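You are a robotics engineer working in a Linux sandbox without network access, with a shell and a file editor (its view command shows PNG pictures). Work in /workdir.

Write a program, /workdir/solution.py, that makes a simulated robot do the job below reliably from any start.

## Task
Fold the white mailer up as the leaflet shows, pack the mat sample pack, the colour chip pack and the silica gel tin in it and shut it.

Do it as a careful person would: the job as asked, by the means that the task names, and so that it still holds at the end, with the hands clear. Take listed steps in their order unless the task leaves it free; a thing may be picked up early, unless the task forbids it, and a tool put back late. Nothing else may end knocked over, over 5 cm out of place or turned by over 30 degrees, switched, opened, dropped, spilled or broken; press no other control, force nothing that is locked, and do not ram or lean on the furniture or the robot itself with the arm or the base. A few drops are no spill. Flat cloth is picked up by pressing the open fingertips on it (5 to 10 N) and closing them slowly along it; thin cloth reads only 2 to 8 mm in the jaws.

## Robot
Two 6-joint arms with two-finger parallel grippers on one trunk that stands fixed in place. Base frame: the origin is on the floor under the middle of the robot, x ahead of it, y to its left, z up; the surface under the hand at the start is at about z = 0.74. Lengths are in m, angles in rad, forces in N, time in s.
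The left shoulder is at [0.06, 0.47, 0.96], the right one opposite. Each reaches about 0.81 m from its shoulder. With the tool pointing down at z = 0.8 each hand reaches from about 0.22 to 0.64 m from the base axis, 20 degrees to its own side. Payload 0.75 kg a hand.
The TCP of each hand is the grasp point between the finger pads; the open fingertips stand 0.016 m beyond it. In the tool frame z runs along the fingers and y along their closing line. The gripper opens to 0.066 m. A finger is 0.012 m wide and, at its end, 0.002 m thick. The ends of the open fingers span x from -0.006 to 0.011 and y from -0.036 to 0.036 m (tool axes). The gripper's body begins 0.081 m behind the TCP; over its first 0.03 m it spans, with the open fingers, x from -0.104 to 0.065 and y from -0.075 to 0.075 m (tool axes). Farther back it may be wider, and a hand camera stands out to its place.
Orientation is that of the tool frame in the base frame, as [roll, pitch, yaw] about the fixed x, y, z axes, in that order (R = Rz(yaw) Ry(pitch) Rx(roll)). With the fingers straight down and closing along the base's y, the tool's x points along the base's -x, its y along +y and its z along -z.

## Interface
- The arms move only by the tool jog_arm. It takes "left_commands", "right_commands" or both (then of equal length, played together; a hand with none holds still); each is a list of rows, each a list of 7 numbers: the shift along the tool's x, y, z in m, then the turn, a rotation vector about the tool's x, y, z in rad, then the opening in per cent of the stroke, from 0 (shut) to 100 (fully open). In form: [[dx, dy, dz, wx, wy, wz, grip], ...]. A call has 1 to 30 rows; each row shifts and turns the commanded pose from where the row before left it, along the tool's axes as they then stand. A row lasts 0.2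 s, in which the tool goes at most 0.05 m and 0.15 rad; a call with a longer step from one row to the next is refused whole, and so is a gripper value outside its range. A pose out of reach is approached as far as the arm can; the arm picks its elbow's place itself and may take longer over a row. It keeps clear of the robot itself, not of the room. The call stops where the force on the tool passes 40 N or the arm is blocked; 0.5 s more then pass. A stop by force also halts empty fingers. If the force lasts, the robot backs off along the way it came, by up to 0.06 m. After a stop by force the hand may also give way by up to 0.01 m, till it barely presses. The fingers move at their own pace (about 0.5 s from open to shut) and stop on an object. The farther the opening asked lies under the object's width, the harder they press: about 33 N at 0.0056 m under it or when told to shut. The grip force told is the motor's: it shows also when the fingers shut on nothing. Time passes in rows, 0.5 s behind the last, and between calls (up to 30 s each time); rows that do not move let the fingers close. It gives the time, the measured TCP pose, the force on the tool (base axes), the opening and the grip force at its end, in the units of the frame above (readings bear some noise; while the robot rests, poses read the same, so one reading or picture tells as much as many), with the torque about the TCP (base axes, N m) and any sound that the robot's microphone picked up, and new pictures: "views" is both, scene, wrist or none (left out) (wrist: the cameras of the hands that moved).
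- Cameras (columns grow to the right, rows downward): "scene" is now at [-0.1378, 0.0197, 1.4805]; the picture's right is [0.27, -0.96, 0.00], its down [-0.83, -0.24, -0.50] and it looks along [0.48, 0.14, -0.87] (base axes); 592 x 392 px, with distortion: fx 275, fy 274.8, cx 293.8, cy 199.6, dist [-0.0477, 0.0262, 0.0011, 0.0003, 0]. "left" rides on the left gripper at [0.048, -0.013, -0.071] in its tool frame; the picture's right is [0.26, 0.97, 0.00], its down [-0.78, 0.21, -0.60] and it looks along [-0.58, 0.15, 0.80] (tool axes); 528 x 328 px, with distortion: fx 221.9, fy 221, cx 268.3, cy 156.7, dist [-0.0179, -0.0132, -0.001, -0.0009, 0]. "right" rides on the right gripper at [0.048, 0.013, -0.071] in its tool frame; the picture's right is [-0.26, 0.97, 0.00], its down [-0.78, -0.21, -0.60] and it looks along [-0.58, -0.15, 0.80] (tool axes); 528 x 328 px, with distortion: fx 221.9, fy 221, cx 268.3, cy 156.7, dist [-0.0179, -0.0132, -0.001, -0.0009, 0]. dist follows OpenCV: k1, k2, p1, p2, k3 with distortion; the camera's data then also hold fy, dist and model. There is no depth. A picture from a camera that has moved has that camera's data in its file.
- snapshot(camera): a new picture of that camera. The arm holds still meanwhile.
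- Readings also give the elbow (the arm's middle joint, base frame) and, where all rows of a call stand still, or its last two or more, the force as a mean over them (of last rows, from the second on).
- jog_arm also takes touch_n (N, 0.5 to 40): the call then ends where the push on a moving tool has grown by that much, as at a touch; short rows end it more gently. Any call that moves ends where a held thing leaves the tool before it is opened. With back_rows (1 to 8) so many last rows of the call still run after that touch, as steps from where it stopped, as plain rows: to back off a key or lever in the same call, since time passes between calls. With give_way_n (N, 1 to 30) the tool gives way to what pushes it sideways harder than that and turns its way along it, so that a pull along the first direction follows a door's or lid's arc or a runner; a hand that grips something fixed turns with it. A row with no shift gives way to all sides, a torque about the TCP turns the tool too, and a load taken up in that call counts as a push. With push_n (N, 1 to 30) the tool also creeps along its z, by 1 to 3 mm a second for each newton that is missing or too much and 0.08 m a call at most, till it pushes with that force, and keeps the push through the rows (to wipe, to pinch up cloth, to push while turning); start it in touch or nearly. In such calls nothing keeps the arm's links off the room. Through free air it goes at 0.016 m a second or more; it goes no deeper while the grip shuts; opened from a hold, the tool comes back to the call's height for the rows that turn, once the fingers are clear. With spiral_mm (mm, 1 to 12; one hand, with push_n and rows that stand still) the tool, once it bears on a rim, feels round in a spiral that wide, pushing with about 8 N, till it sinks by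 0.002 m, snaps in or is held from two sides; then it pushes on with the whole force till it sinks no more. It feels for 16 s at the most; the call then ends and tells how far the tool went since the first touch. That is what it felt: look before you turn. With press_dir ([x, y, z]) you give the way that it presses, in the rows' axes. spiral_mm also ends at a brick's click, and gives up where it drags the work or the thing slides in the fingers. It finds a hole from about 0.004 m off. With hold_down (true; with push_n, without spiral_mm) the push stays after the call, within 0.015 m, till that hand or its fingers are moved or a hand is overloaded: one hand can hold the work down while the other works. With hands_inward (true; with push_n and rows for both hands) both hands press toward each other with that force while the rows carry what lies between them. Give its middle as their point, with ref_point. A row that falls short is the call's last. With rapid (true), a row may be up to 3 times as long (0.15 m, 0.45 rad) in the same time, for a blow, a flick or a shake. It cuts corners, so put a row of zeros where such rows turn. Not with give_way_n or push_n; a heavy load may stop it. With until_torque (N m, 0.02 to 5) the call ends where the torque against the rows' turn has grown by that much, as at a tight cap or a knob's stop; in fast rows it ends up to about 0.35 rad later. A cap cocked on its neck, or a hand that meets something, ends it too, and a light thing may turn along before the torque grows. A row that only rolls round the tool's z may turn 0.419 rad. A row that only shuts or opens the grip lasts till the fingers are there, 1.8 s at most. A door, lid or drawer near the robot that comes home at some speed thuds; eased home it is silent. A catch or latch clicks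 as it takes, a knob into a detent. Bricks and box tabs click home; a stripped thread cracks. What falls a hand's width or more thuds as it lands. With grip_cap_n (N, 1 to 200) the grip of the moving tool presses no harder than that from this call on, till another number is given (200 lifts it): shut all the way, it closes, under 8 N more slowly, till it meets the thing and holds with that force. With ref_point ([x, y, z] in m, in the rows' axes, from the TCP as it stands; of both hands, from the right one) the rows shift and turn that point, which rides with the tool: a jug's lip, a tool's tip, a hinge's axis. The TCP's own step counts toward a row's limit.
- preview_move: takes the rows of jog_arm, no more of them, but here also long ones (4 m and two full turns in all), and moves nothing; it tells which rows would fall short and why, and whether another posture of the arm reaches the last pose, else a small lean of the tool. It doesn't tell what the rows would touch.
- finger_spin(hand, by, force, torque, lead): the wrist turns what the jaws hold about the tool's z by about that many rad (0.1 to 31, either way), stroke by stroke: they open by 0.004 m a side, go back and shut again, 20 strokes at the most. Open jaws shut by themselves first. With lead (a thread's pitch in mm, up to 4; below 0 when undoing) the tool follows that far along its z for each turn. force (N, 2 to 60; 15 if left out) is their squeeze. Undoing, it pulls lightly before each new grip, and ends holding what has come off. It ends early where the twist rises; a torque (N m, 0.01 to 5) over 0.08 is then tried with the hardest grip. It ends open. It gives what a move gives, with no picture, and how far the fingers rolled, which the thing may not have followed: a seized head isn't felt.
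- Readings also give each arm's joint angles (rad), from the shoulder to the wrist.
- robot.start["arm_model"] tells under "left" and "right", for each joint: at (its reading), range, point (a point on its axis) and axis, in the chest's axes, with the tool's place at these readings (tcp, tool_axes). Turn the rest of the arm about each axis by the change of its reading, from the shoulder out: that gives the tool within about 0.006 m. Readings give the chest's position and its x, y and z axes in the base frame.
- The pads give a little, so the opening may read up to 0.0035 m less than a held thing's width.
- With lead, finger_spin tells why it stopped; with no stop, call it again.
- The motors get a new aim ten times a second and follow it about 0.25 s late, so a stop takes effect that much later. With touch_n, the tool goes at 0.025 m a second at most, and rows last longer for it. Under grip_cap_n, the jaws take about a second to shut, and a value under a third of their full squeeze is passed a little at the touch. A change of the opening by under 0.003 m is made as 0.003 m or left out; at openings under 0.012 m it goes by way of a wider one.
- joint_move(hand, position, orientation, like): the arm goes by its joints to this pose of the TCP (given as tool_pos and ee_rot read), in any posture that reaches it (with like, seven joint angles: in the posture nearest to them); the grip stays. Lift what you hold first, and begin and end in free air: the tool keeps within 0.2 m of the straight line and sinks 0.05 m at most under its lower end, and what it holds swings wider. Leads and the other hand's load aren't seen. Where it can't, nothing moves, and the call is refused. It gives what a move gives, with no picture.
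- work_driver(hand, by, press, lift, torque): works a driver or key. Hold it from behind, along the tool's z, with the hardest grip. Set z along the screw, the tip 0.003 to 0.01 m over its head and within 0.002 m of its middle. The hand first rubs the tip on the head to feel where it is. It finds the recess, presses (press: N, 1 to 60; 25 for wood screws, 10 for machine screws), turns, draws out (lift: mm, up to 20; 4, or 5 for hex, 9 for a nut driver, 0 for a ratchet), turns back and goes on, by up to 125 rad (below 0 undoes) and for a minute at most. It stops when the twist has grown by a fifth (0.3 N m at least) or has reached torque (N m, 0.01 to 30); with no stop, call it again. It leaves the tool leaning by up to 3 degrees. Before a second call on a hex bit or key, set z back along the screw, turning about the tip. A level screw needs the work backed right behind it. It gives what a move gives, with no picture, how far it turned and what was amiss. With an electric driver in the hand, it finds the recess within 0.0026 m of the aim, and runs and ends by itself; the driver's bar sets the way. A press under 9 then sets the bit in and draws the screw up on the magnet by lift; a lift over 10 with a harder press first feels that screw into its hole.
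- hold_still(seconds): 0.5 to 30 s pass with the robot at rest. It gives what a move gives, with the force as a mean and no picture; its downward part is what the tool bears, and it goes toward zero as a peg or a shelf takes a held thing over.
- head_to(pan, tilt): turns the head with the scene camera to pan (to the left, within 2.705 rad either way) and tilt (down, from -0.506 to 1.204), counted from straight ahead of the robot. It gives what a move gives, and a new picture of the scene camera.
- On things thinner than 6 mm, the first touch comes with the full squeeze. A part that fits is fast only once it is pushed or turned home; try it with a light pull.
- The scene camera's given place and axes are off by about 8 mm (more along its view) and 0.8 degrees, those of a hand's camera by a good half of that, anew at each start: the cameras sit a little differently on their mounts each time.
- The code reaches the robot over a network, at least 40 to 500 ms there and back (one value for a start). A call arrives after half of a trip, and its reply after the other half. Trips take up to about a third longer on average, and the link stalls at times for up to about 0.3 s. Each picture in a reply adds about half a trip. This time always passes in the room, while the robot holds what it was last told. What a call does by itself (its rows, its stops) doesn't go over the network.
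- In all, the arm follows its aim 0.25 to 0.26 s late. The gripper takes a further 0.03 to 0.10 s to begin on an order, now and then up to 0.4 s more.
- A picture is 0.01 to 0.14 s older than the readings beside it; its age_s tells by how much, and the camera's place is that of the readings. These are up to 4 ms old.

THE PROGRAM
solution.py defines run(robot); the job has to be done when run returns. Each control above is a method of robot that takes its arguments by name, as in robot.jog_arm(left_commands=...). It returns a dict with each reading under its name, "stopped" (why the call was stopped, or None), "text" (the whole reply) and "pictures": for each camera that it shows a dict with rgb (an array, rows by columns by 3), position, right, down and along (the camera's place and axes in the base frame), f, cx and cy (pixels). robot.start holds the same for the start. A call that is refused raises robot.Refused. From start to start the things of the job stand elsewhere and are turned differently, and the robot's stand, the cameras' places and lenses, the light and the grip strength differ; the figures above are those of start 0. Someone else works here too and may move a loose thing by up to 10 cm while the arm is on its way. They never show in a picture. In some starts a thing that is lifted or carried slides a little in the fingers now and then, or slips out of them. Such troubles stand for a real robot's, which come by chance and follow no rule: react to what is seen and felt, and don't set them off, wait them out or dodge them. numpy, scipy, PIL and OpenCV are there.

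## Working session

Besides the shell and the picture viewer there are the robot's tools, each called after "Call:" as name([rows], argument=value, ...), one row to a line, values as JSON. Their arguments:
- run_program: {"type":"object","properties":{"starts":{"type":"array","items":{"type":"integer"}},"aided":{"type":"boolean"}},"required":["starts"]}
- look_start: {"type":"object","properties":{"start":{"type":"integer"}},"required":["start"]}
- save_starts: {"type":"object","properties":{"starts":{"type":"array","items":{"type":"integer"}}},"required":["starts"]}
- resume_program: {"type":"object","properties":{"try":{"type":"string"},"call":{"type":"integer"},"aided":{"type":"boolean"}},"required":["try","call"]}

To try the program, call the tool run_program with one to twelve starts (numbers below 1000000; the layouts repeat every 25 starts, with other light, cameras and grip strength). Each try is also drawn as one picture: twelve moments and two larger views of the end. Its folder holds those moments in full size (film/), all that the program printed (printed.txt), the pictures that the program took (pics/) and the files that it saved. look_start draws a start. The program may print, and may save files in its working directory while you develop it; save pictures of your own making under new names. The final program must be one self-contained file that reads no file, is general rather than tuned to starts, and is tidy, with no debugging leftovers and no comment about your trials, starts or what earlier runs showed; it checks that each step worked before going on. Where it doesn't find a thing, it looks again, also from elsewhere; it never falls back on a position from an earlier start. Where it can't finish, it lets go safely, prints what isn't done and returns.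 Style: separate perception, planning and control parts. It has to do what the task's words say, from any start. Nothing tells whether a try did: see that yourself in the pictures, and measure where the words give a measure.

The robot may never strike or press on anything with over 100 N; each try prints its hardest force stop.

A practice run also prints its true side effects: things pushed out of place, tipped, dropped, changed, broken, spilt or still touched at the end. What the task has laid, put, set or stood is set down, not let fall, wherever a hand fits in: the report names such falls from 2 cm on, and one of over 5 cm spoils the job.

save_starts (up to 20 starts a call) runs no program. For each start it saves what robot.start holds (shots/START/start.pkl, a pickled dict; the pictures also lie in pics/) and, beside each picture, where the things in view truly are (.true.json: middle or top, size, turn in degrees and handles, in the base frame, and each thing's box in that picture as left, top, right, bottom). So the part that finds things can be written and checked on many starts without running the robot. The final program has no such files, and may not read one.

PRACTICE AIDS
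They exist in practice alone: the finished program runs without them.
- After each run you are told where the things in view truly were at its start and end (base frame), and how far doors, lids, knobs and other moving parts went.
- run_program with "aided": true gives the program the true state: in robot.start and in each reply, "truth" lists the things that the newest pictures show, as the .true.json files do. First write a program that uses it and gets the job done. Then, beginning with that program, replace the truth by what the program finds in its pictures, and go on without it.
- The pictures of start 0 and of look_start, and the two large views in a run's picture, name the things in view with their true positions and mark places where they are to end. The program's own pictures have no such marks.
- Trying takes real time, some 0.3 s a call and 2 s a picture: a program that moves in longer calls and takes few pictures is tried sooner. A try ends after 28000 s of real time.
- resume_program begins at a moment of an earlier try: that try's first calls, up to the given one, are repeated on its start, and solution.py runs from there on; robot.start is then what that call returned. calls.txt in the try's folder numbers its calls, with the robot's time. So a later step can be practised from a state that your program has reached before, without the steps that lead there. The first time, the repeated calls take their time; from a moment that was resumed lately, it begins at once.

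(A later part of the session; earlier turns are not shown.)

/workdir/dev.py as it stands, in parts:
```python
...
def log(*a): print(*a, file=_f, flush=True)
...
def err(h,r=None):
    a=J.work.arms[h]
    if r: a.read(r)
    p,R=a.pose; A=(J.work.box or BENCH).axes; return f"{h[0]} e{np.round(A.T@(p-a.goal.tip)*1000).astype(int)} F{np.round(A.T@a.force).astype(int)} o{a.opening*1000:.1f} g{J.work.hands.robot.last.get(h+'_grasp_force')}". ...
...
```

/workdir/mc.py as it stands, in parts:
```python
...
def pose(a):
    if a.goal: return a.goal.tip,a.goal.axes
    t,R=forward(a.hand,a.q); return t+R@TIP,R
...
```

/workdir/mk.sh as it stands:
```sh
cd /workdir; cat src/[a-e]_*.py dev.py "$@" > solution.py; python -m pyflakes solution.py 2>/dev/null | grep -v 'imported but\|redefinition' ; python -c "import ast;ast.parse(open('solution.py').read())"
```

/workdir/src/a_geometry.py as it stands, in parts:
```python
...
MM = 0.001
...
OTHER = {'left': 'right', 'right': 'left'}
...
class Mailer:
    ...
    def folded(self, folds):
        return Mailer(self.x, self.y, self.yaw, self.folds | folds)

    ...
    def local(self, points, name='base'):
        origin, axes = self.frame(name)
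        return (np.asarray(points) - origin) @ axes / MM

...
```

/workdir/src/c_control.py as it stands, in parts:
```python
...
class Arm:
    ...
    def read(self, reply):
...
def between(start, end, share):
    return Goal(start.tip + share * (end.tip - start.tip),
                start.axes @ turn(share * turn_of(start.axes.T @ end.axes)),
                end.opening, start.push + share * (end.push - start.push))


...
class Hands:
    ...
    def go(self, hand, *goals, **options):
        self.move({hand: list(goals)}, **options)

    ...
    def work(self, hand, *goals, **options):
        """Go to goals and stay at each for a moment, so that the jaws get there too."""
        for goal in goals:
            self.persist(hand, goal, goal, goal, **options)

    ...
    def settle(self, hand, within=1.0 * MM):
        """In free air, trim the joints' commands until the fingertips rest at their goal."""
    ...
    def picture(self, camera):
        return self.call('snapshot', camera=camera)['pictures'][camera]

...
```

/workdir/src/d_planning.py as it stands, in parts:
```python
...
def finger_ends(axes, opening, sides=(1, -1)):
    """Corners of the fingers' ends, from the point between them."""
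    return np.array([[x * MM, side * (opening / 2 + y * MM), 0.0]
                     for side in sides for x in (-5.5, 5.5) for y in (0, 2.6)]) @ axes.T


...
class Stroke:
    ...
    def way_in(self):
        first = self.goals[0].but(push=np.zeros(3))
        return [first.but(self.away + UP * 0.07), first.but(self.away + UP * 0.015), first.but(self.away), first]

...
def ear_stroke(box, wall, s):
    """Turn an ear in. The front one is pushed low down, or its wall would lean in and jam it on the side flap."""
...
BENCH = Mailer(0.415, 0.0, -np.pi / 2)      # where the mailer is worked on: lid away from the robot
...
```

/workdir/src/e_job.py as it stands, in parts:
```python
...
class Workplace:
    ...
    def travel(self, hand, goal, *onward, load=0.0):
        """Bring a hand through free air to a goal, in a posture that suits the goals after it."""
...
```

```bash
cd /workdir; cat dev.py; sed -n 470,490p runs/124_start113/calls.txt | cut -c1-150
```

```text
# ---------------------------------------------------------------- development harness
import pickle, os, time, traceback
np.set_printoptions(precision=1, suppress=True, linewidth=220)
_f = open('log.txt', 'w'); RESUME=None; STOP=None; EXP=None; MAXFAIL=3; TRACE=(); ONLY=None; STEPS=999; DONE=[]
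def log(*a): print(*a, file=_f, flush=True)
TN={'front wall':'front','back wall':'back','lid':'lid','tuck flap':'tuck'}
for _w,_m in (('left','-'),('right','+')):
    for _a,_b in (('outer wall','outer'),('wall top','top'),('inner wall','inner'),('front ear','front ear'),('back ear','back ear'),('lid wing','wing')): TN[f'{_w} {_a}']=_b+_m
def short(k): return k.replace('front ear','FE').replace('back ear','BE').replace('outer','o').replace('inner','i').replace('top','t').replace('wing','w').replace('front','F').replace('back','B')
PEAK=np.zeros(2)
class Proxy:
    def __init__(s,robot,n=0): s.robot=robot; s.n=n; s.start=robot.start; s.Refused=robot.Refused; s.last=robot.start; s.F={}; s.P={}; s.said={}; s.step=''; s.note(robot.start)
    fresh=()
    def note(s,r):
        if r.get('truth'): s.fresh={TN.get(t['name'][13:]) for t in r['truth']}
        for t in r.get('truth') or []:
            if t['name'][13:] in TN and 'now' in t: s.F[TN[t['name'][13:]]]=t['now']
            elif t['name']=='white mailer' or t['name'] in PACK_SIZES:
                p=np.r_[np.array(t['centre'])*1000,t['yaw'],t['tilt']]; s.P[t['name']]=p; o=s.said.setdefault(t['name'],p)
                if np.abs(p-o)[:2].max()>7 and not (s.step.startswith(('slide','find')) if t['name']=='white mailer' else t['name'] in s.step and 'find' not in s.step and min(a.pose[0][2] for a in J.work.arms.values())<.762 or p[2]>760 or o[2]>760): log('   MOVED',s.n,t['name'][:6],o,'->',p)
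                if np.abs(p-o)[:2].max()>7: s.said[t['name']]=p
    quiet=False
    def __getattr__(s,name):
        def f(**k):
            try: r=getattr(s.robot,name)(**k)
            except s.Refused as e: s.n+=1; log('   refused',s.n,name,str(e)[:150]); raise
            s.n+=1; s.last=r; s.note(r)
            if 'left_contact_force' in r: PEAK[:]=np.maximum(PEAK,[np.linalg.norm(r[h+'_contact_force']) for h in SIDE])
            ex=[l[:170] for l in r['text'].split('\n') if l and not l.startswith(('clock','left_','right_','chest','head','left joints','right joints','stops so'))]
            if ex and name!='snapshot': log('   !',s.n,*ex)
            if name=='jog_arm' and not s.quiet and not SPLIT and any(t in s.step for t in TRACE):
                f_=sys._getframe(1)
                while f_.f_code.co_name in ('call','move','go','work','settle','bear_down','both','persist','creep'): f_=f_.f_back
                log('    .',s.n,f'{f_.f_code.co_name}:{f_.f_lineno}',*[err(h,r) for h in SIDE if h+'_commands' in k or BOTH],*([s.P[n].astype(int) for n in PACK_SIZES if n in s.step and n in s.P] or [tru(ONLY)]))
            return r
        return f
import sys
def tru(only=None):
    P=J.work.hands.robot; b=P.P.get('white mailer'); return ('' if b is None else f"[{b[0]:.0f},{b[1]:.0f},{b[3]:.0f},t{b[4]:.0f}] ")+' '.join(sorted(f"{short(k)}{'=' if k in P.fresh or not only else '~'}{v:.0f}" for k,v in P.F.items() if abs(v)>2.5 and (only is None or k.startswith(only)) and not (k[-1] in '+-' and k[0]!='w' and (1 if k[-1]=='+' else -1) in J.work.locked)))
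def err(h,r=None):
    a=J.work.arms[h]
    if r: a.read(r)
    p,R=a.pose; A=(J.work.box or BENCH).axes; return f"{h[0]} e{np.round(A.T@(p-a.goal.tip)*1000).astype(int)} F{np.round(A.T@a.force).astype(int)} o{a.opening*1000:.1f} g{J.work.hands.robot.last.get(h+'_grasp_force')}".replace('  ',' ').replace('[ ','[')
def flat(o):
    if isinstance(o,Counter): return o
    if isinstance(o,dict): return {k:flat(v) for k,v in o.items()}
    if type(o) in (list,tuple): return type(o)(flat(v) for v in o)
    if type(o).__name__=='View': return ('VIEW',o.picture,o.place,o.axes,o.doubt)
    if type(o).__name__ in ('Goal','Mailer','Pack'): return ('OBJ',type(o).__name__,flat(o.__dict__))
    return o
def unflat(o):
    if isinstance(o,Counter): return o
    if isinstance(o,dict): return {k:unflat(v) for k,v in o.items()}
    if type(o) is tuple and len(o)==5 and isinstance(o[0],str) and o[0]=='VIEW': return View(*o[1:])
    if type(o) is tuple and len(o)==3 and isinstance(o[0],str) and o[0]=='OBJ':
        x=object.__new__(globals()[o[1]]); x.__dict__.update(unflat(o[2])); return x
    if type(o) in (list,tuple): return type(o)(unflat(v) for v in o)
    return o
def mark():
    W=J.work; P=W.hands.robot
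    pickle.dump(flat(dict(n=P.n,F=P.F,P=P.P,tries=J.tries,work={k:v for k,v in W.__dict__.items() if k not in('hands','arms')},cal=W.hands.calibration.__dict__,arms={h:{k:v for k,v in a.__dict__.items() if k!='calibration'} for h,a in W.arms.items()})),open(f'mark{P.n}.pkl','wb'))
def diff(b):
    P=J.work.hands.robot; t=P.P.get('white mailer')
    return ('' if t is None else f"d({b.x*1000-t[0]:.0f},{b.y*1000-t[1]:.0f},{np.degrees(wrap(b.yaw-np.radians(t[3]))):.0f}) ")+' '.join(f"{short(k)}:{v:.0f}" for k,v in b.folds.items() if (abs(P.F[k]-v)>4.5 and k[0]!='t' or abs(P.F[k]-v)>9 if k in P.F else abs(v)>2.5 and not P.F))
class Stop(Exception): pass
_attempt=Job.attempt
def attempt(s,name,step):
    P=s.work.hands.robot; P.step=name; n=P.n; t=time.time(); mark()
    DONE.append(name)
    if STOP and STOP in name or s.tries[name]>=MAXFAIL+3*name.startswith(('find the mailer','slide','start')) or s.work.lost and len(DONE)>1 and 'find the mailer' in DONE[-2]  or len(DONE)>STEPS: log('stop before',name,n); raise Stop
    def wrapped():
        try: step()
        except Trouble as e:
            tb=[f for f in traceback.extract_tb(e.__traceback__) if f.name not in('wrapped','go','move','check','call')]; log('   TROUBLE',P.n,str(e)[:120],*[f'{f.name}:{f.lineno}' for f in tb],*[err(h) for h in SIDE if s.work.arms[h].goal],tru()); raise
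    _attempt(s,name,wrapped); W=s.work
    x=''
    for k in PACK_SIZES:
        if k in name and k in P.P: x=f'true{P.P[k].astype(int)}'+(f' d({W.packs[k].x*1000-P.P[k][0]:.0f},{W.packs[k].y*1000-P.P[k][1]:.0f},{(np.degrees(W.packs[k].yaw)-P.P[k][3]+90)%180-90:.0f})' if k in W.packs else '')
    if 'calib' in name: x=f'foot {np.interp([-.08,0,.08],W.bounds[:,1],W.bounds[:,0])*1000} {[k[0] for k in W.packs]} {[len(q) for q in W.hands.calibration.series]}'
    log(f'{n} {name.replace("the ","")} {time.time()-t:.0f}s:',x,*([tru(),'|',diff(W.box) if W.box else '',*SH] if not x or 'calib' in name else []),f'pk{PEAK[0]:.0f},{PEAK[1]:.0f}'); SH.clear(); PEAK[:]=0
Job.attempt=attempt
SH=[]; _track=track
def track(views,shapes,fixed):
    f=_track(views,shapes,fixed); P=J.work.hands.robot; SH.append(f'{f.agreeing}/{f.expected}')
    pickle.dump(flat(dict(views=views,shapes=shapes,fixed=fixed,F=P.F,P=P.P,step=P.step,got=f.mailer)),open(f'survey{P.n}.pkl','wb')); return f
PEEK=None; BOTH=True; SPLIT=(); _creep=Hands.creep
def creep(s,hand,*goals,**o):
    if sys._getframe(1).f_code.co_name in SPLIT and any(t in s.robot.step for t in TRACE):
        if PEEK: s.picture(PEEK)
        for g in goals:
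            _creep(s,hand,g,**o); log('    -',s.robot.n,np.round(J.work.box.local(g.tip)).astype(int),err(hand),*([err(OTHER[hand])] if BOTH else []),tru(ONLY))
    else:
        if PEEK and any(t in s.robot.step for t in TRACE): s.picture(PEEK)
        _creep(s,hand,*goals,**o)
Hands.creep=creep
_fib=find_in_box
def find_in_box(view,box,name,floor,under):
    p=_fib(view,box,name,floor,under); P=J.work.hands.robot; t=P.P.get(name)
    pickle.dump(flat(dict(view=view,box=box,name=name,floor=floor,P=P.P,under=list(under))),open(f'inbox{P.n}.pkl','wb'))
    log('   inbox',P.n,name[:5],p and (box.local(p.origin).astype(int),int(np.degrees(p.yaw-box.yaw))),'true',t is not None and (box.local(t[:3]*MM).astype(int),int((t[3]-np.degrees(box.yaw)+90)%180-90),t[4])); return p
def run(robot):
    global J
    t0=time.time(); P=Proxy(robot); J=Job(P); W=J.work
    if RESUME:
        opts=[unflat(pickle.load(open(f'/workdir/runs/{r}/mark{n}.pkl','rb'))) for r,n in (RESUME if isinstance(RESUME,list) else [RESUME])]
        s=min(opts,key=lambda s:sum(np.linalg.norm(s['arms'][h]['tcp']-W.arms[h].tcp) for h in SIDE if 'left_tool_pos' in robot.start)+1e-3*sum(np.abs(s['P'][k]-P.P[k]).sum() for k in P.P if k in s['P'])+1e-3*sum(abs(s['F'][k]-P.F[k]) for k in P.F if k in s['F'])); P.n=s['n']; P.F=s['F']|P.F; P.P=s['P']|P.P; W.__dict__.update(s['work']); W.packed=W.packed if isinstance(W.packed,dict) else {k:Pack(k,W.box.x,W.box.y,W.box.yaw) for k in W.packed}; W.hands.calibration.__dict__.update(s['cal']); J.tries=Counter({k:v for k,v in s['tries'].items() if k.startswith(('square','press','raise the front','raise the back'))})
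        for h,a in W.arms.items(): a.__dict__.update(s['arms'][h])
    try:
        log('END',EXP(W) if EXP else J.do()); W.park(); W.hands.wait(20); W.hands.picture('scene'); log('final',tru(),'tops',*[round(P.F.get(k,0)) for k in ('top+','top-')],*[np.r_[W.box.local(P.P[k][:3]*MM),P.P[k][4]].round().astype(int) for k in PACK_SIZES if k in P.P])
    except Stop: pass
    except Exception: log(traceback.format_exc()[-900:])
    log('calls',P.n,'time',round(time.time()-t0),'cpu',round(time.process_time()))
470 861.3 s snapshot
471 864.8 s joint_move
472 866.2 s jog_arm
473 866.5 s snapshot
474 868.3 s joint_move
475 868.5 s snapshot
476 876.3 s joint_move
477 878.8 s joint_move
478 881.3 s jog_arm
479 883.0 s jog_arm
480 884.3 s jog_arm
481 885.6 s jog_arm
482 888.5 s joint_move
483 891.4 s jog_arm
484 892.3 s jog_arm
485 893.7 s jog_arm
486 894.8 s jog_arm
487 895.9 s jog_arm
488 897.5 s jog_arm
489 899.4 s jog_arm
490 900.5 s jog_arm
```

```bash
cd /workdir; grep -v "^   !" runs/124_start113/log.txt | cut -c1-330 | head -24; ls runs/124_start113/pics | tail -30 | tr '\n' ' '; sed -n 1,220p src/c_control.py
```

```text
0 calibrate arms 36s: foot [646. 654. 658.] ['m', 'c', 's'] [6] [304,121,-56,t0]  | d(4,2,1)  pk5,9
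18 set aside mat sample pack 16s: true[ 425 -374  748    0    0] d(5,4,0) pk2,5
35 slide mailer to its place 26s:  [367,25,-89,t0]  | d(6,4,1)  pk15,12
48 calibrate arms at bench 76s: foot [646. 654. 658.] ['c', 's', 'm'] [6, 10] [367,25,-89,t0]  | d(2,2,1)  pk5,6
74 start left inner wall 37s:  [368,23,-89,t0] i-=16 | d(2,1,1)  981/1195 pk24,4
102 start right inner wall 37s:  [368,23,-89,t0] i+=17 i-=16 | d(2,1,1)  987/1196 pk4,30
131 start front wall 38s:  [368,23,-88,t0] F=15 i+=17 i-=16 | d(2,1,-0)  949/1162 pk3,26
158 slide mailer to its place 21s:  [359,23,-90,t0] F=15 i+=17 i-=16 | d(2,1,1)  974/1167 pk10,12
   MOVED 186 white  [366.  25. 741. -89.   0.] -> [358.  25. 751. -90.  10.]
176 prop back wall 49s:  [358,28,-89,t0] B=42 F=13 i+=17 i-=16 w+=6 | d(1,1,0) w+:0 723/920 pk14,10
216 slide mailer to its place 25s:  [416,2,-91,t0] B=38 F=13 i+=17 i-=16 w+=6 | d(2,1,0) w+:0 708/871 pk18,13
234 raise front wall 39s:  [417,2,-90,t0] B=38 F=46 i+=17 i-=16 w+=6 | d(2,1,0) w+:0 520/653 pk17,9
268 raise front wall 49s:  [419,3,-89,t0] B=38 F=87 FE+=-12 FE-=-12 i+=17 i-=16 w+=6 | d(3,1,0) w+:0 621/865 pk18,17
305 raise back wall 50s:  [417,3,-89,t0] B=80 F=87 FE+=-12 FE-=-12 i+=16 i-=16 w+=6 | d(2,1,-0) lid:8 w+:0 726/1005 pk26,9
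347 raise back wall 71s:  [410,1,-92,t0] B=90 BE+=-19 BE-=-19 F=84 FE+=-12 FE-=-12 i+=16 i-=16 w+=5 | d(2,1,0) w+:0 781/1076 pk28,17
393 turn left ears in 91s:  [411,2,-92,t0] B=79 BE+=-19 BE-=83 F=78 FE+=-12 FE-=84 i+=16 i-=16 w+=5 | d(2,1,0) w+:0 729/974 pk8,20
   TROUBLE 485 a move ended early: stopped in row 4 (right hand): the force on the tool passed its limit at 45 N (the readings are from turn_ears_in:2208 reach:2136 l e[0 0 0] F[-1 -2 5] o0.0 g16.7 r e[0 0 0] F[-3 1 2] o0.3 g0.5 [412,2,-92,t0] B=79 BE+=-19 BE-=83 F=78 FE+=-12 FE-=84 i+=16 i-=16 w+=5
475 turn right ears in 15s:  [412,1,-92,t0] B=79 BE+=-19 BE-=83 F=78 FE+=-12 FE-=84 i+=16 i-=16 w+=5 | d(1,2,0) w+:0 pk17,5
493 find mailer again 10s:  [412,1,-92,t0] B=79 BE+=-19 BE-=83 F=78 FE+=-12 FE-=84 i+=16 i-=16 w+=5 | d(1,2,0) w+:0 706/972 pk5,4
   TROUBLE 515 a move ended early: stopped in row 4 (right hand): the force on the tool passed its limit at 46 N (the readings are from turn_ears_in:2208 reach:2136 l e[0 0 0] F[-2 -1 3] o0.0 g16.4 r e[0 0 0] F[1 -2 2] o0.0 g0.2 [412,2,-92,t0] B=79 BE+=-19 BE-=83 F=78 FE+=-12 FE-=84 i+=16 i-=16 w+=5
503 turn right ears in 16s:  [412,2,-92,t0] B=79 BE+=-19 BE-=83 F=78 FE+=-12 FE-=84 i+=16 i-=16 w+=5 | d(1,1,0) w+:0 pk21,7
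523 find mailer again 9s:  [412,2,-92,t0] B=79 BE+=-19 BE-=83 F=78 FE+=-12 FE-=84 i+=16 i-=16 w+=5 | d(2,1,0) w+:0 711/967 pk5,5
   TROUBLE 542 a move ended early: stopped in row 4 (right hand): the force on the tool passed its limit at 46 N (the readings are from turn_ears_in:2208 reach:2136 l e[0 0 0] F[-2 -2 4] o0.0 g16.3 r e[0 0 0] F[1 -1 2] o0.0 g0.0 [412,1,-92,t0] B=79 BE+=-19 BE-=83 F=78 FE+=-12 FE-=84 i+=16 i-=16 w+=5
533 turn right ears in 14s:  [412,1,-92,t0] B=79 BE+=-19 BE-=83 F=78 FE+=-12 FE-=84 i+=16 i-=16 w+=5 | d(2,2,0) w+:0 pk17,8
604_left.json 604_left.png 607_right.json 607_right.png 609_right.json 609_right.png 631_left.json 631_left.png 633_left.json 633_left.png 636_right.json 636_right.png 638_right.json 638_right.png 659_left.json 659_left.png 661_left.json 661_left.png 665_right.json 665_right.png 667_right.json 667_right.png 688_left.json 688_left.png 690_left.json 690_left.png 693_right.json 693_right.png 695_right.json 695_right.png 

# ======================================================================================
# Control
# ======================================================================================

GIVE = np.array([11, 2.6, 2.5, 12, 4, 30]) * 1e-3         # rad by which a joint yields to 1 N m
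STICK = np.array([2.2, 3.2, 2.2, 2.4, 2.8, 2.2]) * 1e-3   # rad by which friction holds it back
GRIND = np.array([0, 1.25, 1.1, 0, 0, 0]) * 1e-3          # and how that grows per N m of load


def weight_torques(hand, q):
    _, tool, axes, points = linkage(hand, q)
    base, elbow, wrist = points[0], points[2], points[3]
    masses = np.array([0.79, 0.32, 0.41, 0.115, 0.65])
    centres = np.array([base + 0.72 * (elbow - base), elbow + 0.35 * (wrist - elbow),
                        elbow + 0.85 * (wrist - elbow), wrist + 0.047 * tool[:, 2],
                        wrist + 0.1 * tool[:, 2] - 0.015 * tool[:, 0]])
    moments = np.cross(centres[None] - points[:, None], -9.81 * UP) * masses[None, :, None]
    return np.sum(np.einsum('jmk,jk->jm', moments, axes) * np.triu(np.ones((6, 5)), -1), 1)


class Goal:
    """Where the fingertips are to be, how far apart (None: as they are), and how they push."""

    def __init__(self, tip, axes, opening=None, push=(0.0, 0.0, 0.0)):
        self.tip, self.axes = np.array(tip, float), axes
        self.opening, self.push = opening, np.array(push, float)

    def but(self, shift=(0.0, 0.0, 0.0), **changes):
        values = dict(tip=self.tip + shift, axes=self.axes, opening=self.opening, push=self.push)
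        return Goal(**(values | changes))


class Arm:
    """One arm's state, and the commands that make up for its sag, friction and offsets."""

    def __init__(self, hand, calibration):
        self.hand, self.calibration = hand, calibration
        self.goal = self.command = self.aim = None
        self.drag, self.effort, self.trim, self.bend = np.zeros(6), np.zeros(6), np.zeros(6), 1

    def read(self, reply):
        self.tcp = np.array(reply[self.hand + '_tool_pos'], float)
        self.tool = Rotation.from_euler('xyz', reply[self.hand + '_ee_rot']).as_matrix()
        self.opening, self.force = reply[self.hand + '_opening'], np.array(reply[self.hand + '_contact_force'])
        self.torque = np.array(reply[self.hand + '_torque'])
        coarse = np.delete(reply[self.hand + '_joint angles'], 2)
        fine = inverse(self.hand, self.tcp, self.tool, np.copysign(1, coarse[4]))
        self.q = fine if fine is not None and np.abs(fine - coarse).max() < 0.012 else coarse

    @property
    def joints(self):
        return self.q + self.calibration.offsets[self.hand]

    @property
    def pose(self):
        """The fingertips' measured place and the tool's axes."""
        tcp, axes = forward(self.hand, self.joints)
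        return tcp + axes @ TIP, axes

    def start_over(self):
        """After a stop of either hand, the commanded pose is the measured one."""
        self.command, self.aim = (self.tcp, self.tool), self.joints
        self.goal = self.goal and Goal(*self.pose, self.goal.opening)

    def seat(self, picture):
        """The camera's given pose in the tool frame."""
        place, axes = given_pose(picture)
        return self.tool.T @ (place - self.tcp), self.tool.T @ axes

    def solve(self, goal):
        q = posture(self.hand, goal.tip, goal.axes, self.bend)
        if q is None:
            raise Trouble(f'the {self.hand} hand does not reach {np.round(goal.tip, 3)}')
        return q

    def order(self, q, push):
        """The joint command that brings the arm from its last aim to rest at q, pushing so."""
        tcp, tool, axes, points = linkage(self.hand, q)
        effort = np.cross(axes, tcp + tool @ TIP - points) @ push
        load = weight_torques(self.hand, q) - effort
        self.drag = np.clip(self.drag + (q - self.aim + GIVE * (effort - self.effort)) / 0.002, -1, 1)
        self.aim, self.effort = q, effort
        return (q - self.calibration.offsets[self.hand] + self.trim - GIVE * load
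                + self.drag * (STICK + GRIND * np.abs(load)))

    def row_to(self, goal):
        """The jog row to a near goal. What exceeds a row's limits is left to the next one."""
        place, axes = forward(self.hand, self.order(self.solve(goal), goal.push))
        shift, twist = self.command[1].T @ (place - self.command[0]), turn_of(self.command[1].T @ axes)
        share = min(1.0, 0.049 / (np.linalg.norm(shift) + 1e-9), 0.148 / (np.linalg.norm(twist) + 1e-9))
        shift, twist = shift * share, twist * share
        self.command = self.command[0] + self.command[1] @ shift, self.command[1] @ turn(twist)
        self.goal = goal
        return [*map(float, shift), *map(float, twist), float(np.clip(100 * goal.opening / STROKE, 0, 100))]


def between(start, end, share):
    return Goal(start.tip + share * (end.tip - start.tip),
                start.axes @ turn(share * turn_of(start.axes.T @ end.axes)),
                end.opening, start.push + share * (end.push - start.push))


class Refusal(Trouble):
    """The robot did not take a call, and nothing has moved."""


class Slip(Trouble):
    """What the jaws were closed on has given way or left them."""


class Hands:
    """Moves the two arms in true coordinates and takes the pictures."""

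    def __init__(self, robot):
        self.robot, self.calibration = robot, Calibration()
        self.arms = {hand: Arm(hand, self.calibration) for hand in SIDE}
        self.clicks = 0
        self.take(robot.start)

    def take(self, reply):
        if 'left_tool_pos' in reply:
            for arm in self.arms.values():
                arm.read(reply)
        self.clicks += reply.get('text', '').count('click')
        return reply

    def call(self, control, **arguments):
        try:
            return self.take(getattr(self.robot, control)(**arguments))
        except self.robot.Refused as refusal:
            raise Refusal(f'{control} was refused: {refusal}') from None

    def jump(self, hand, goal, bend):
        """Go through free air by the joints. This also makes the commanded pose known."""
        arm = self.arms[hand]
        arm.aim, arm.trim, arm.bend = arm.joints, np.zeros(6), bend
        q = arm.order(arm.solve(goal), goal.push)
        place, axes = forward(hand, q)
        reply = self.call('joint_move', hand=hand, position=place.tolist(), like=np.insert(q, 2, 0.0).tolist(),
                          orientation=Rotation.from_matrix(axes).as_euler('xyz').tolist())
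        arm.command, arm.goal = (place, axes), goal.but(opening=arm.goal.opening if arm.goal else STROKE)
        self.check(reply, [hand])

    def check(self, reply, moved):
        if reply['stopped'] or 'approached as far' in reply['text']:
            for hand in SIDE if reply['stopped'] else moved:
                self.arms[hand].start_over()
            kind = Slip if 'left the tool' in (reply['stopped'] or '') else Trouble
            raise kind(f'a move ended early: {reply["stopped"] or "out of reach"}')

    def move(self, paths, pace=0.025, **options):
        """Follow lists of goals on straight lines, both hands in step; pace is in metres a row."""
        last = {hand: self.arms[hand].goal for hand in paths}
        steps = {hand: [] for hand in paths}
        for index in range(max(map(len, paths.values()))):
            ends = {hand: path[min(index, len(path) - 1)] for hand, path in paths.items()}
            ends = {hand: end.but(opening=last[hand].opening) if end.opening is None else end
                    for hand, end in ends.items()}
            length = max(max(np.linalg.norm(end.tip - last[hand].tip) / pace,
                             np.linalg.norm(turn_of(last[hand].axes.T @ end.axes)) / min(0.11, 8 * pace),
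                             np.linalg.norm(end.push - last[hand].push) / 4) for hand, end in ends.items())
            for hand, end in ends.items():
                steps[hand] += [between(last[hand], end, share) for share in spaced(0, 1, 1 / max(length, 1))]
            last = ends
        for hand, goals in steps.items():
            postures = [self.arms[hand].aim] + [self.arms[hand].solve(goal) for goal in goals]
            if np.abs(np.diff(postures, axis=0)).max() > 0.9:
                raise Trouble(f'the {hand} wrist would have to turn over')
        rows = {hand: [self.arms[hand].row_to(goal) for goal in goals] for hand, goals in steps.items()}
        for first in range(0, len(next(iter(rows.values()))), 30):
            reply = self.call('jog_arm', **{hand + '_commands': rows[hand][first:first + 30] for hand in rows},
                              **options)
            self.check(reply, rows)

    def go(self, hand, *goals, **options):
        self.move({hand: list(goals)}, **options)

    def creep(self, hand, *goals, pace=0.008):
        """Go to near goals one by one, so that the arm and the card come to rest at each."""
        for goal in goals:
            self.persist(hand, goal, pace=pace)

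    def work(self, hand, *goals, **options):
        """Go to goals and stay at each for a moment, so that the jaws get there too."""
        for goal in goals:
            self.persist(hand, goal, goal, goal, **options)

    def persist(self, hand, *goals, **options):
        """Go to goals, also if the card gives way between the jaws; that stop eases the other hand's hold."""
        hold = self.arms[OTHER[hand]].goal
        for slips in range(4):
            with suppress(Slip):
                if slips:
                    self.go(OTHER[hand], hold)
                self.go(hand, *goals, **options)
                return

    def settle(self, hand, within=1.0 * MM):
        """In free air, trim the joints' commands until the fingertips rest at their goal."""
        arm = self.arms[hand]
        for _ in range(3):
            if np.linalg.norm(arm.pose[0] - arm.goal.tip) < within:
                break
            arm.trim = arm.trim + 0.8 * np.clip(arm.aim - arm.joints, -0.015, 0.015)
            self.go(hand, arm.goal)

    def wait(self, seconds):
        self.call('hold_still', seconds=seconds)

    def picture(self, camera):
        return self.call('snapshot', camera=camera)['pictures'][camera]

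    def look(self, hand):
        arm, picture = self.arms[hand], self.picture(hand)
        return self.calibration.view(hand, picture, arm.q, arm.seat(picture))

    def look_from_head(self, pan, tilt):
        return View(self.call('head_to', pan=pan, tilt=tilt)['pictures']['scene'])
```

```bash
cd /workdir; cat > exp.py <<'E'
STEPS=1; RESUME=[('124_start113',475)]
def reach(work,stroke):
    way=stroke.way_in(); h=stroke.hand; H=work.hands
    work.travel(h,*way,*stroke.goals); H.go(h,*way[:-1],pace=.01); H.settle(h,1.5*MM)
    log('bend',work.arms[h].bend,np.round(work.arms[h].q,2).tolist(),work.box.folds)
    for s in np.linspace(0,1,11):
        H.go(h,between(way[-2],way[-1],s)); log(s,work.box.local(work.arms[h].pose[0]),err(h),work.arms[h].torque.tolist(),err(OTHER[h]))
        if np.linalg.norm(work.arms[h].force)>12: break
    H.picture('scene'); H.picture('right'); H.picture('left'); raise Stop
E
sh mk.sh exp.py
```

```text
(no output)
```

Call:
resume_program(try="124_start113", call=475, aided=true)

```text
start 113: the program ran to its end; ended at 888 s after 13 calls; force stops 0; side effects: sm box is still touched; picture: runs/125_start113/film.png
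truly, at the start (base frame, m): white mailer middle [0.304, 0.121, 0.741], turned -56.0 degrees; mat sample pack middle [0.415, -0.188, 0.748], turned 44.0 degrees; white mailer inside top [0.307, 0.123, 0.743], turned -56.0 degrees; colour chip pack middle [0.279, 0.522, 0.748], turned 142.0 degrees; silica gel tin middle [0.474, 0.408, 0.748], turned -151.0 degrees; white mailer right front ear middle [0.303, -0.022, 0.741], turned to -0.0 degrees (shut 90.0, open 0.0); white mailer front wall middle [0.236, 0.075, 0.741], turned to -0.0 degrees (shut 90.0, open 0.0); white mailer right outer wall middle [0.377, 0.014, 0.741], turned to -0.0 degrees (shut 90.0, open 0.0); white mailer right wall top middle [0.396, -0.014, 0.741], turned to 0.0 degrees (shut 90.0, open 0.0); white mailer right inner wall middle [0.414, -0.041, 0.741], turned to 0.0 degrees (shut 90.0, open 0.0); white mailer right back ear middle [0.438, 0.069, 0.741], turned to 0.0 degrees (shut 90.0, open 0.0); white mailer back wall middle [0.373, 0.168, 0.741], turned to -0.0 degrees (shut 90.0, open 0.0); white mailer left outer wall middle [0.232, 0.228, 0.741], turned to -0.0 degrees (shut 90.0, open 0.0); white mailer left lid wing middle [0.379, 0.304, 0.741], turned to 0.0 degrees (shut 90.0, open 0.0); white mailer left back ear middle [0.305, 0.265, 0.741], turned to 0.0 degrees (shut 90.0, open 0.0); white mailer right lid wing middle [0.502, 0.123, 0.741], turned to 0.0 degrees (shut 90.0, open 0.0)
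truly, at the end (base frame, m): white mailer middle [0.412, 0.002, 0.741], turned -92.0 degrees; mat sample pack middle [0.425, -0.374, 0.748], turned 0.0 degrees; colour chip pack middle [0.279, 0.522, 0.748], turned 142.0 degrees; silica gel tin middle [0.474, 0.408, 0.748], turned -151.0 degrees; white mailer right front ear middle [0.344, -0.114, 0.769], turned to -12.3 degrees (shut 90.0, open 0.0); white mailer left front ear middle [0.378, 0.1, 0.775], turned to 84.1 degrees (shut 90.0, open 0.0); white mailer left back ear middle [0.45, 0.098, 0.774], turned to 83.1 degrees (shut 90.0, open 0.0); white mailer front wall middle [0.353, 0.003, 0.771], turned to 77.7 degrees (shut 90.0, open 0.0); white mailer back wall middle [0.47, 0.0, 0.772], turned to 79.4 degrees (shut 90.0, open 0.0); white mailer left outer wall middle [0.416, 0.131, 0.741], turned to 0.0 degrees (shut 90.0, open 0.0); white mailer right wall top middle [0.406, -0.161, 0.742], turned to -0.1 degrees (shut 90.0, open 0.0); white mailer right outer wall middle [0.407, -0.127, 0.742], turned to 0.0 degrees (shut 90.0, open 0.0); white mailer right inner wall middle [0.405, -0.193, 0.75], turned to 16.5 degrees (shut 90.0, open 0.0); white mailer left wall top middle [0.417, 0.164, 0.742], turned to 1.0 degrees (shut 90.0, open 0.0); white mailer lid middle [0.484, -0.001, 0.852], turned to 0.6 degrees (shut 90.0, open 0.0); white mailer left inner wall middle [0.418, 0.196, 0.75], turned to 15.9 degrees (shut 90.0, open 0.0)
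truly, parts that move: white mailer right front ear turns from 90 (shut) to 0 (open) degrees: -0 at the start, -26.8 to -0 on the way, -12.3 at the end; white mailer front wall turns from 90 (shut) to 0 (open) degrees: -0 at the start, -0 to 146 on the way, 77.7 at the end; white mailer right outer wall turns from 90 (shut) to 0 (open) degrees: -0 at the start, -0.1 to 0.1 on the way, 0 at the end; white mailer right wall top turns from 90 (shut) to 0 (open) degrees: 0 at the start, -0.2 to 1.3 on the way, -0.1 at the end; white mailer right inner wall turns from 90 (shut) to 0 (open) degrees: 0 at the start, 0 to 35.8 on the way, 16.5 at the end; white mailer right back ear turns from 90 (shut) to 0 (open) degrees: 0 at the start, -38.6 to 0.1 on the way, -19.2 at the end; white mailer back wall turns from 90 (shut) to 0 (open) degrees: -0 at the start, -0.3 to 150.7 on the way, 79.4 at the end; white mailer left outer wall turns from 90 (shut) to 0 (open) degrees: -0 at the start, -0.2 to 2.5 on the way, 0 at the end
```

```bash
cd /workdir; d=$(ls -d runs/* | tail -1); cat $d/log.txt | cut -c1-400; ls $d/pics | tail
```

```text
bend -1 [0.74, 0.54, 2.37, -0.72, -0.57, 0.22] {'front': np.float64(77.44416502162204), 'back': np.float64(80.76080554688343), 'lid': np.float64(1.5051077418612362), 'tuck': 0.0, 'front ear+': np.float64(-11.703290088622008), 'back ear+': np.float64(-19.904750985679396), 'wing+': 0.0, 'outer+': 0.0, 'top+': 0.0, 'inner+': np.float64(16.47172709603605), 'front ear-': np.float64(83.65567040276463), 
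0.0 [148.5 -99.1   5. ] r e[0 0 0] F[4 -3 6] o0.0 g14.9 [-0.15, 0.02, 0.01] l e[0 0 0] F[0 0 15] o0.0 g16.6
0.1 [148.4 -99.    5. ] r e[3 -1 0] F[11 -7 12] o0.0 g14.8 [-0.09, 0.1, 0.0] l e[0 0 0] F[2 1 16] o0.0 g16.8
calls 488 time 10 cpu 1
526_left.json
526_left.png
537_scene.json
537_scene.png
538_right.json
538_right.png
539_left.json
539_left.png
```

```bash
cd /workdir; python - <<'E'
exec(open('lib.py').read())
for wall in ('front','back'):
  for F in (90,84,80,77,72):
    b=BENCH.folded({'front':F,'back':F,'front ear+':-12,'back ear+':-19})
    s=ear_stroke(b,wall,1)
    print(wall,F,[int(round((g.tip+finger_ends(g.axes,0))[:,2].min()*1000-740)) for g in s.goals], b.local(s.goals[0].tip))
E
grep -v "^   !" runs/124_start115/log.txt | cut -c1-330 | tail -16
```

```text
front 90 [10, 10, 10, 10, 10, 11, 11, 11, 11, 12, 12, 13, 14, 16, 17, 18, 19, 20, 21, 21, 21, 21, 21, 21, 21] [121.5 -83.9  14. ]
front 84 [6, 7, 7, 8, 9, 10, 11, 12, 13, 14, 14, 16, 17, 19, 20, 21, 23, 24, 25, 25, 25, 24, 24, 24, 24] [119.8 -88.8  10.2]
front 80 [3, 4, 5, 7, 8, 9, 11, 12, 14, 15, 16, 17, 19, 21, 22, 23, 25, 26, 27, 27, 27, 27, 26, 26, 25] [118.6 -92.    7.2]
front 77 [1, 2, 4, 5, 7, 9, 11, 12, 14, 15, 17, 19, 20, 22, 24, 25, 26, 28, 29, 28, 28, 28, 27, 27, 26] [117.7 -94.4   4.7]
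front 72 [-4, -2, 0, 3, 5, 8, 10, 12, 14, 16, 18, 20, 22, 24, 26, 27, 29, 30, 31, 31, 31, 30, 30, 29, 28] [115.9 -98.2  -0.2]
back 90 [19, 19, 19, 19, 19, 19, 20, 20, 20, 21, 21, 22, 22, 22, 22, 22, 22, 22, 22, 22, 22, 22, 22, 22, 22, 22] [110.6  98.5  23. ]
back 84 [14, 14, 15, 16, 17, 18, 19, 20, 21, 22, 23, 24, 24, 25, 25, 26, 26, 26, 26, 26, 26, 26, 26, 25, 25, 25] [108.2 104.5  17.7]
back 80 [9, 11, 12, 14, 15, 17, 18, 20, 21, 22, 23, 25, 26, 27, 27, 28, 28, 28, 28, 28, 28, 28, 28, 27, 27, 26] [106.3 108.6  13.4]
back 77 [6, 7, 10, 12, 14, 16, 17, 19, 21, 23, 24, 25, 27, 28, 29, 29, 29, 30, 30, 30, 30, 29, 29, 29, 28, 28] [104.6 111.8   9.9]
back 72 [-1, 2, 6, 9, 12, 14, 16, 18, 21, 23, 25, 27, 28, 30, 31, 31, 32, 32, 32, 32, 32, 32, 31, 31, 30, 29] [101.5 117.3   3. ]
   MOVED 1188 white  [432.   0. 741. -83.   0.] -> [443.   0. 741. -78.   0.]
   MOVED 1188 mat sa [434.   0. 751.  97.   0.] -> [442.  -1. 751. 101.   0.]
1154 shut lid 67s:  [442,-2,-78,t0] B=91 F=91 lid=64 tuck=59 w+=88 w-=88 | d(-1,1,-1)  492/751 pk22,18
   MOVED 1235 white  [443.   0. 741. -78.   0.] -> [453.  -1. 741. -73.   0.]
   MOVED 1235 mat sa [442.  -1. 751. 101.   0.] -> [453.  -2. 751. 106.   0.]
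1208 shut lid 58s:  [460,-3,-70,t0] B=91 F=91 lid=68 tuck=59 w+=88 w-=88 | d(-2,2,-0)  464/737 pk22,14
   TROUBLE 1266 the right hand does not reach all the way shut_lid:2374 approach:1669 travel:1651 l e[1 0 0] F[-4 1 22] o65.8 g0.2 r e[0 -1 0] F[0 2 1] o66.0 g0.2 [460,-3,-70,t0] B=91 F=91 lid=68 tuck=59 w+=88 w-=89
   MOVED 1267 white  [453.  -1. 741. -73.   0.] -> [461.  -4. 741. -70.   0.]
1260 shut lid 8s:  [461,-4,-70,t0] B=91 F=91 lid=67 tuck=59 w+=88 w-=88 | d(-3,3,-0)  pk22,3
1270 find mailer again 6s:  [461,-4,-70,t0] B=91 F=91 lid=67 tuck=59 w+=88 w-=88 | d(-2,2,-0)  448/662 pk4,4
   TROUBLE 1287 the right hand does not reach all the way shut_lid:2374 approach:1669 travel:1651 l e[1 0 0] F[-3 0 22] o65.8 g0.0 r e[0 -1 -1] F[1 1 -1] o66.0 g0.1 [461,-4,-70,t0] B=91 F=91 lid=67 tuck=59 w+=88 w-=89
   MOVED 1288 mat sa [453.  -2. 751. 106.   0.] -> [461.  -4. 751. 109.   0.]
1278 shut lid 9s:  [461,-4,-70,t0] B=91 F=91 lid=66 tuck=59 w+=88 w-=88 | d(-2,2,-0)  pk22,3
1291 find mailer again 7s:  [461,-4,-70,t0] B=91 F=91 lid=66 tuck=59 w+=88 w-=88 | d(-2,2,-0)  441/657 pk4,4
stop before shut the lid 1299
calls 1299 time 1703 cpu 150
```

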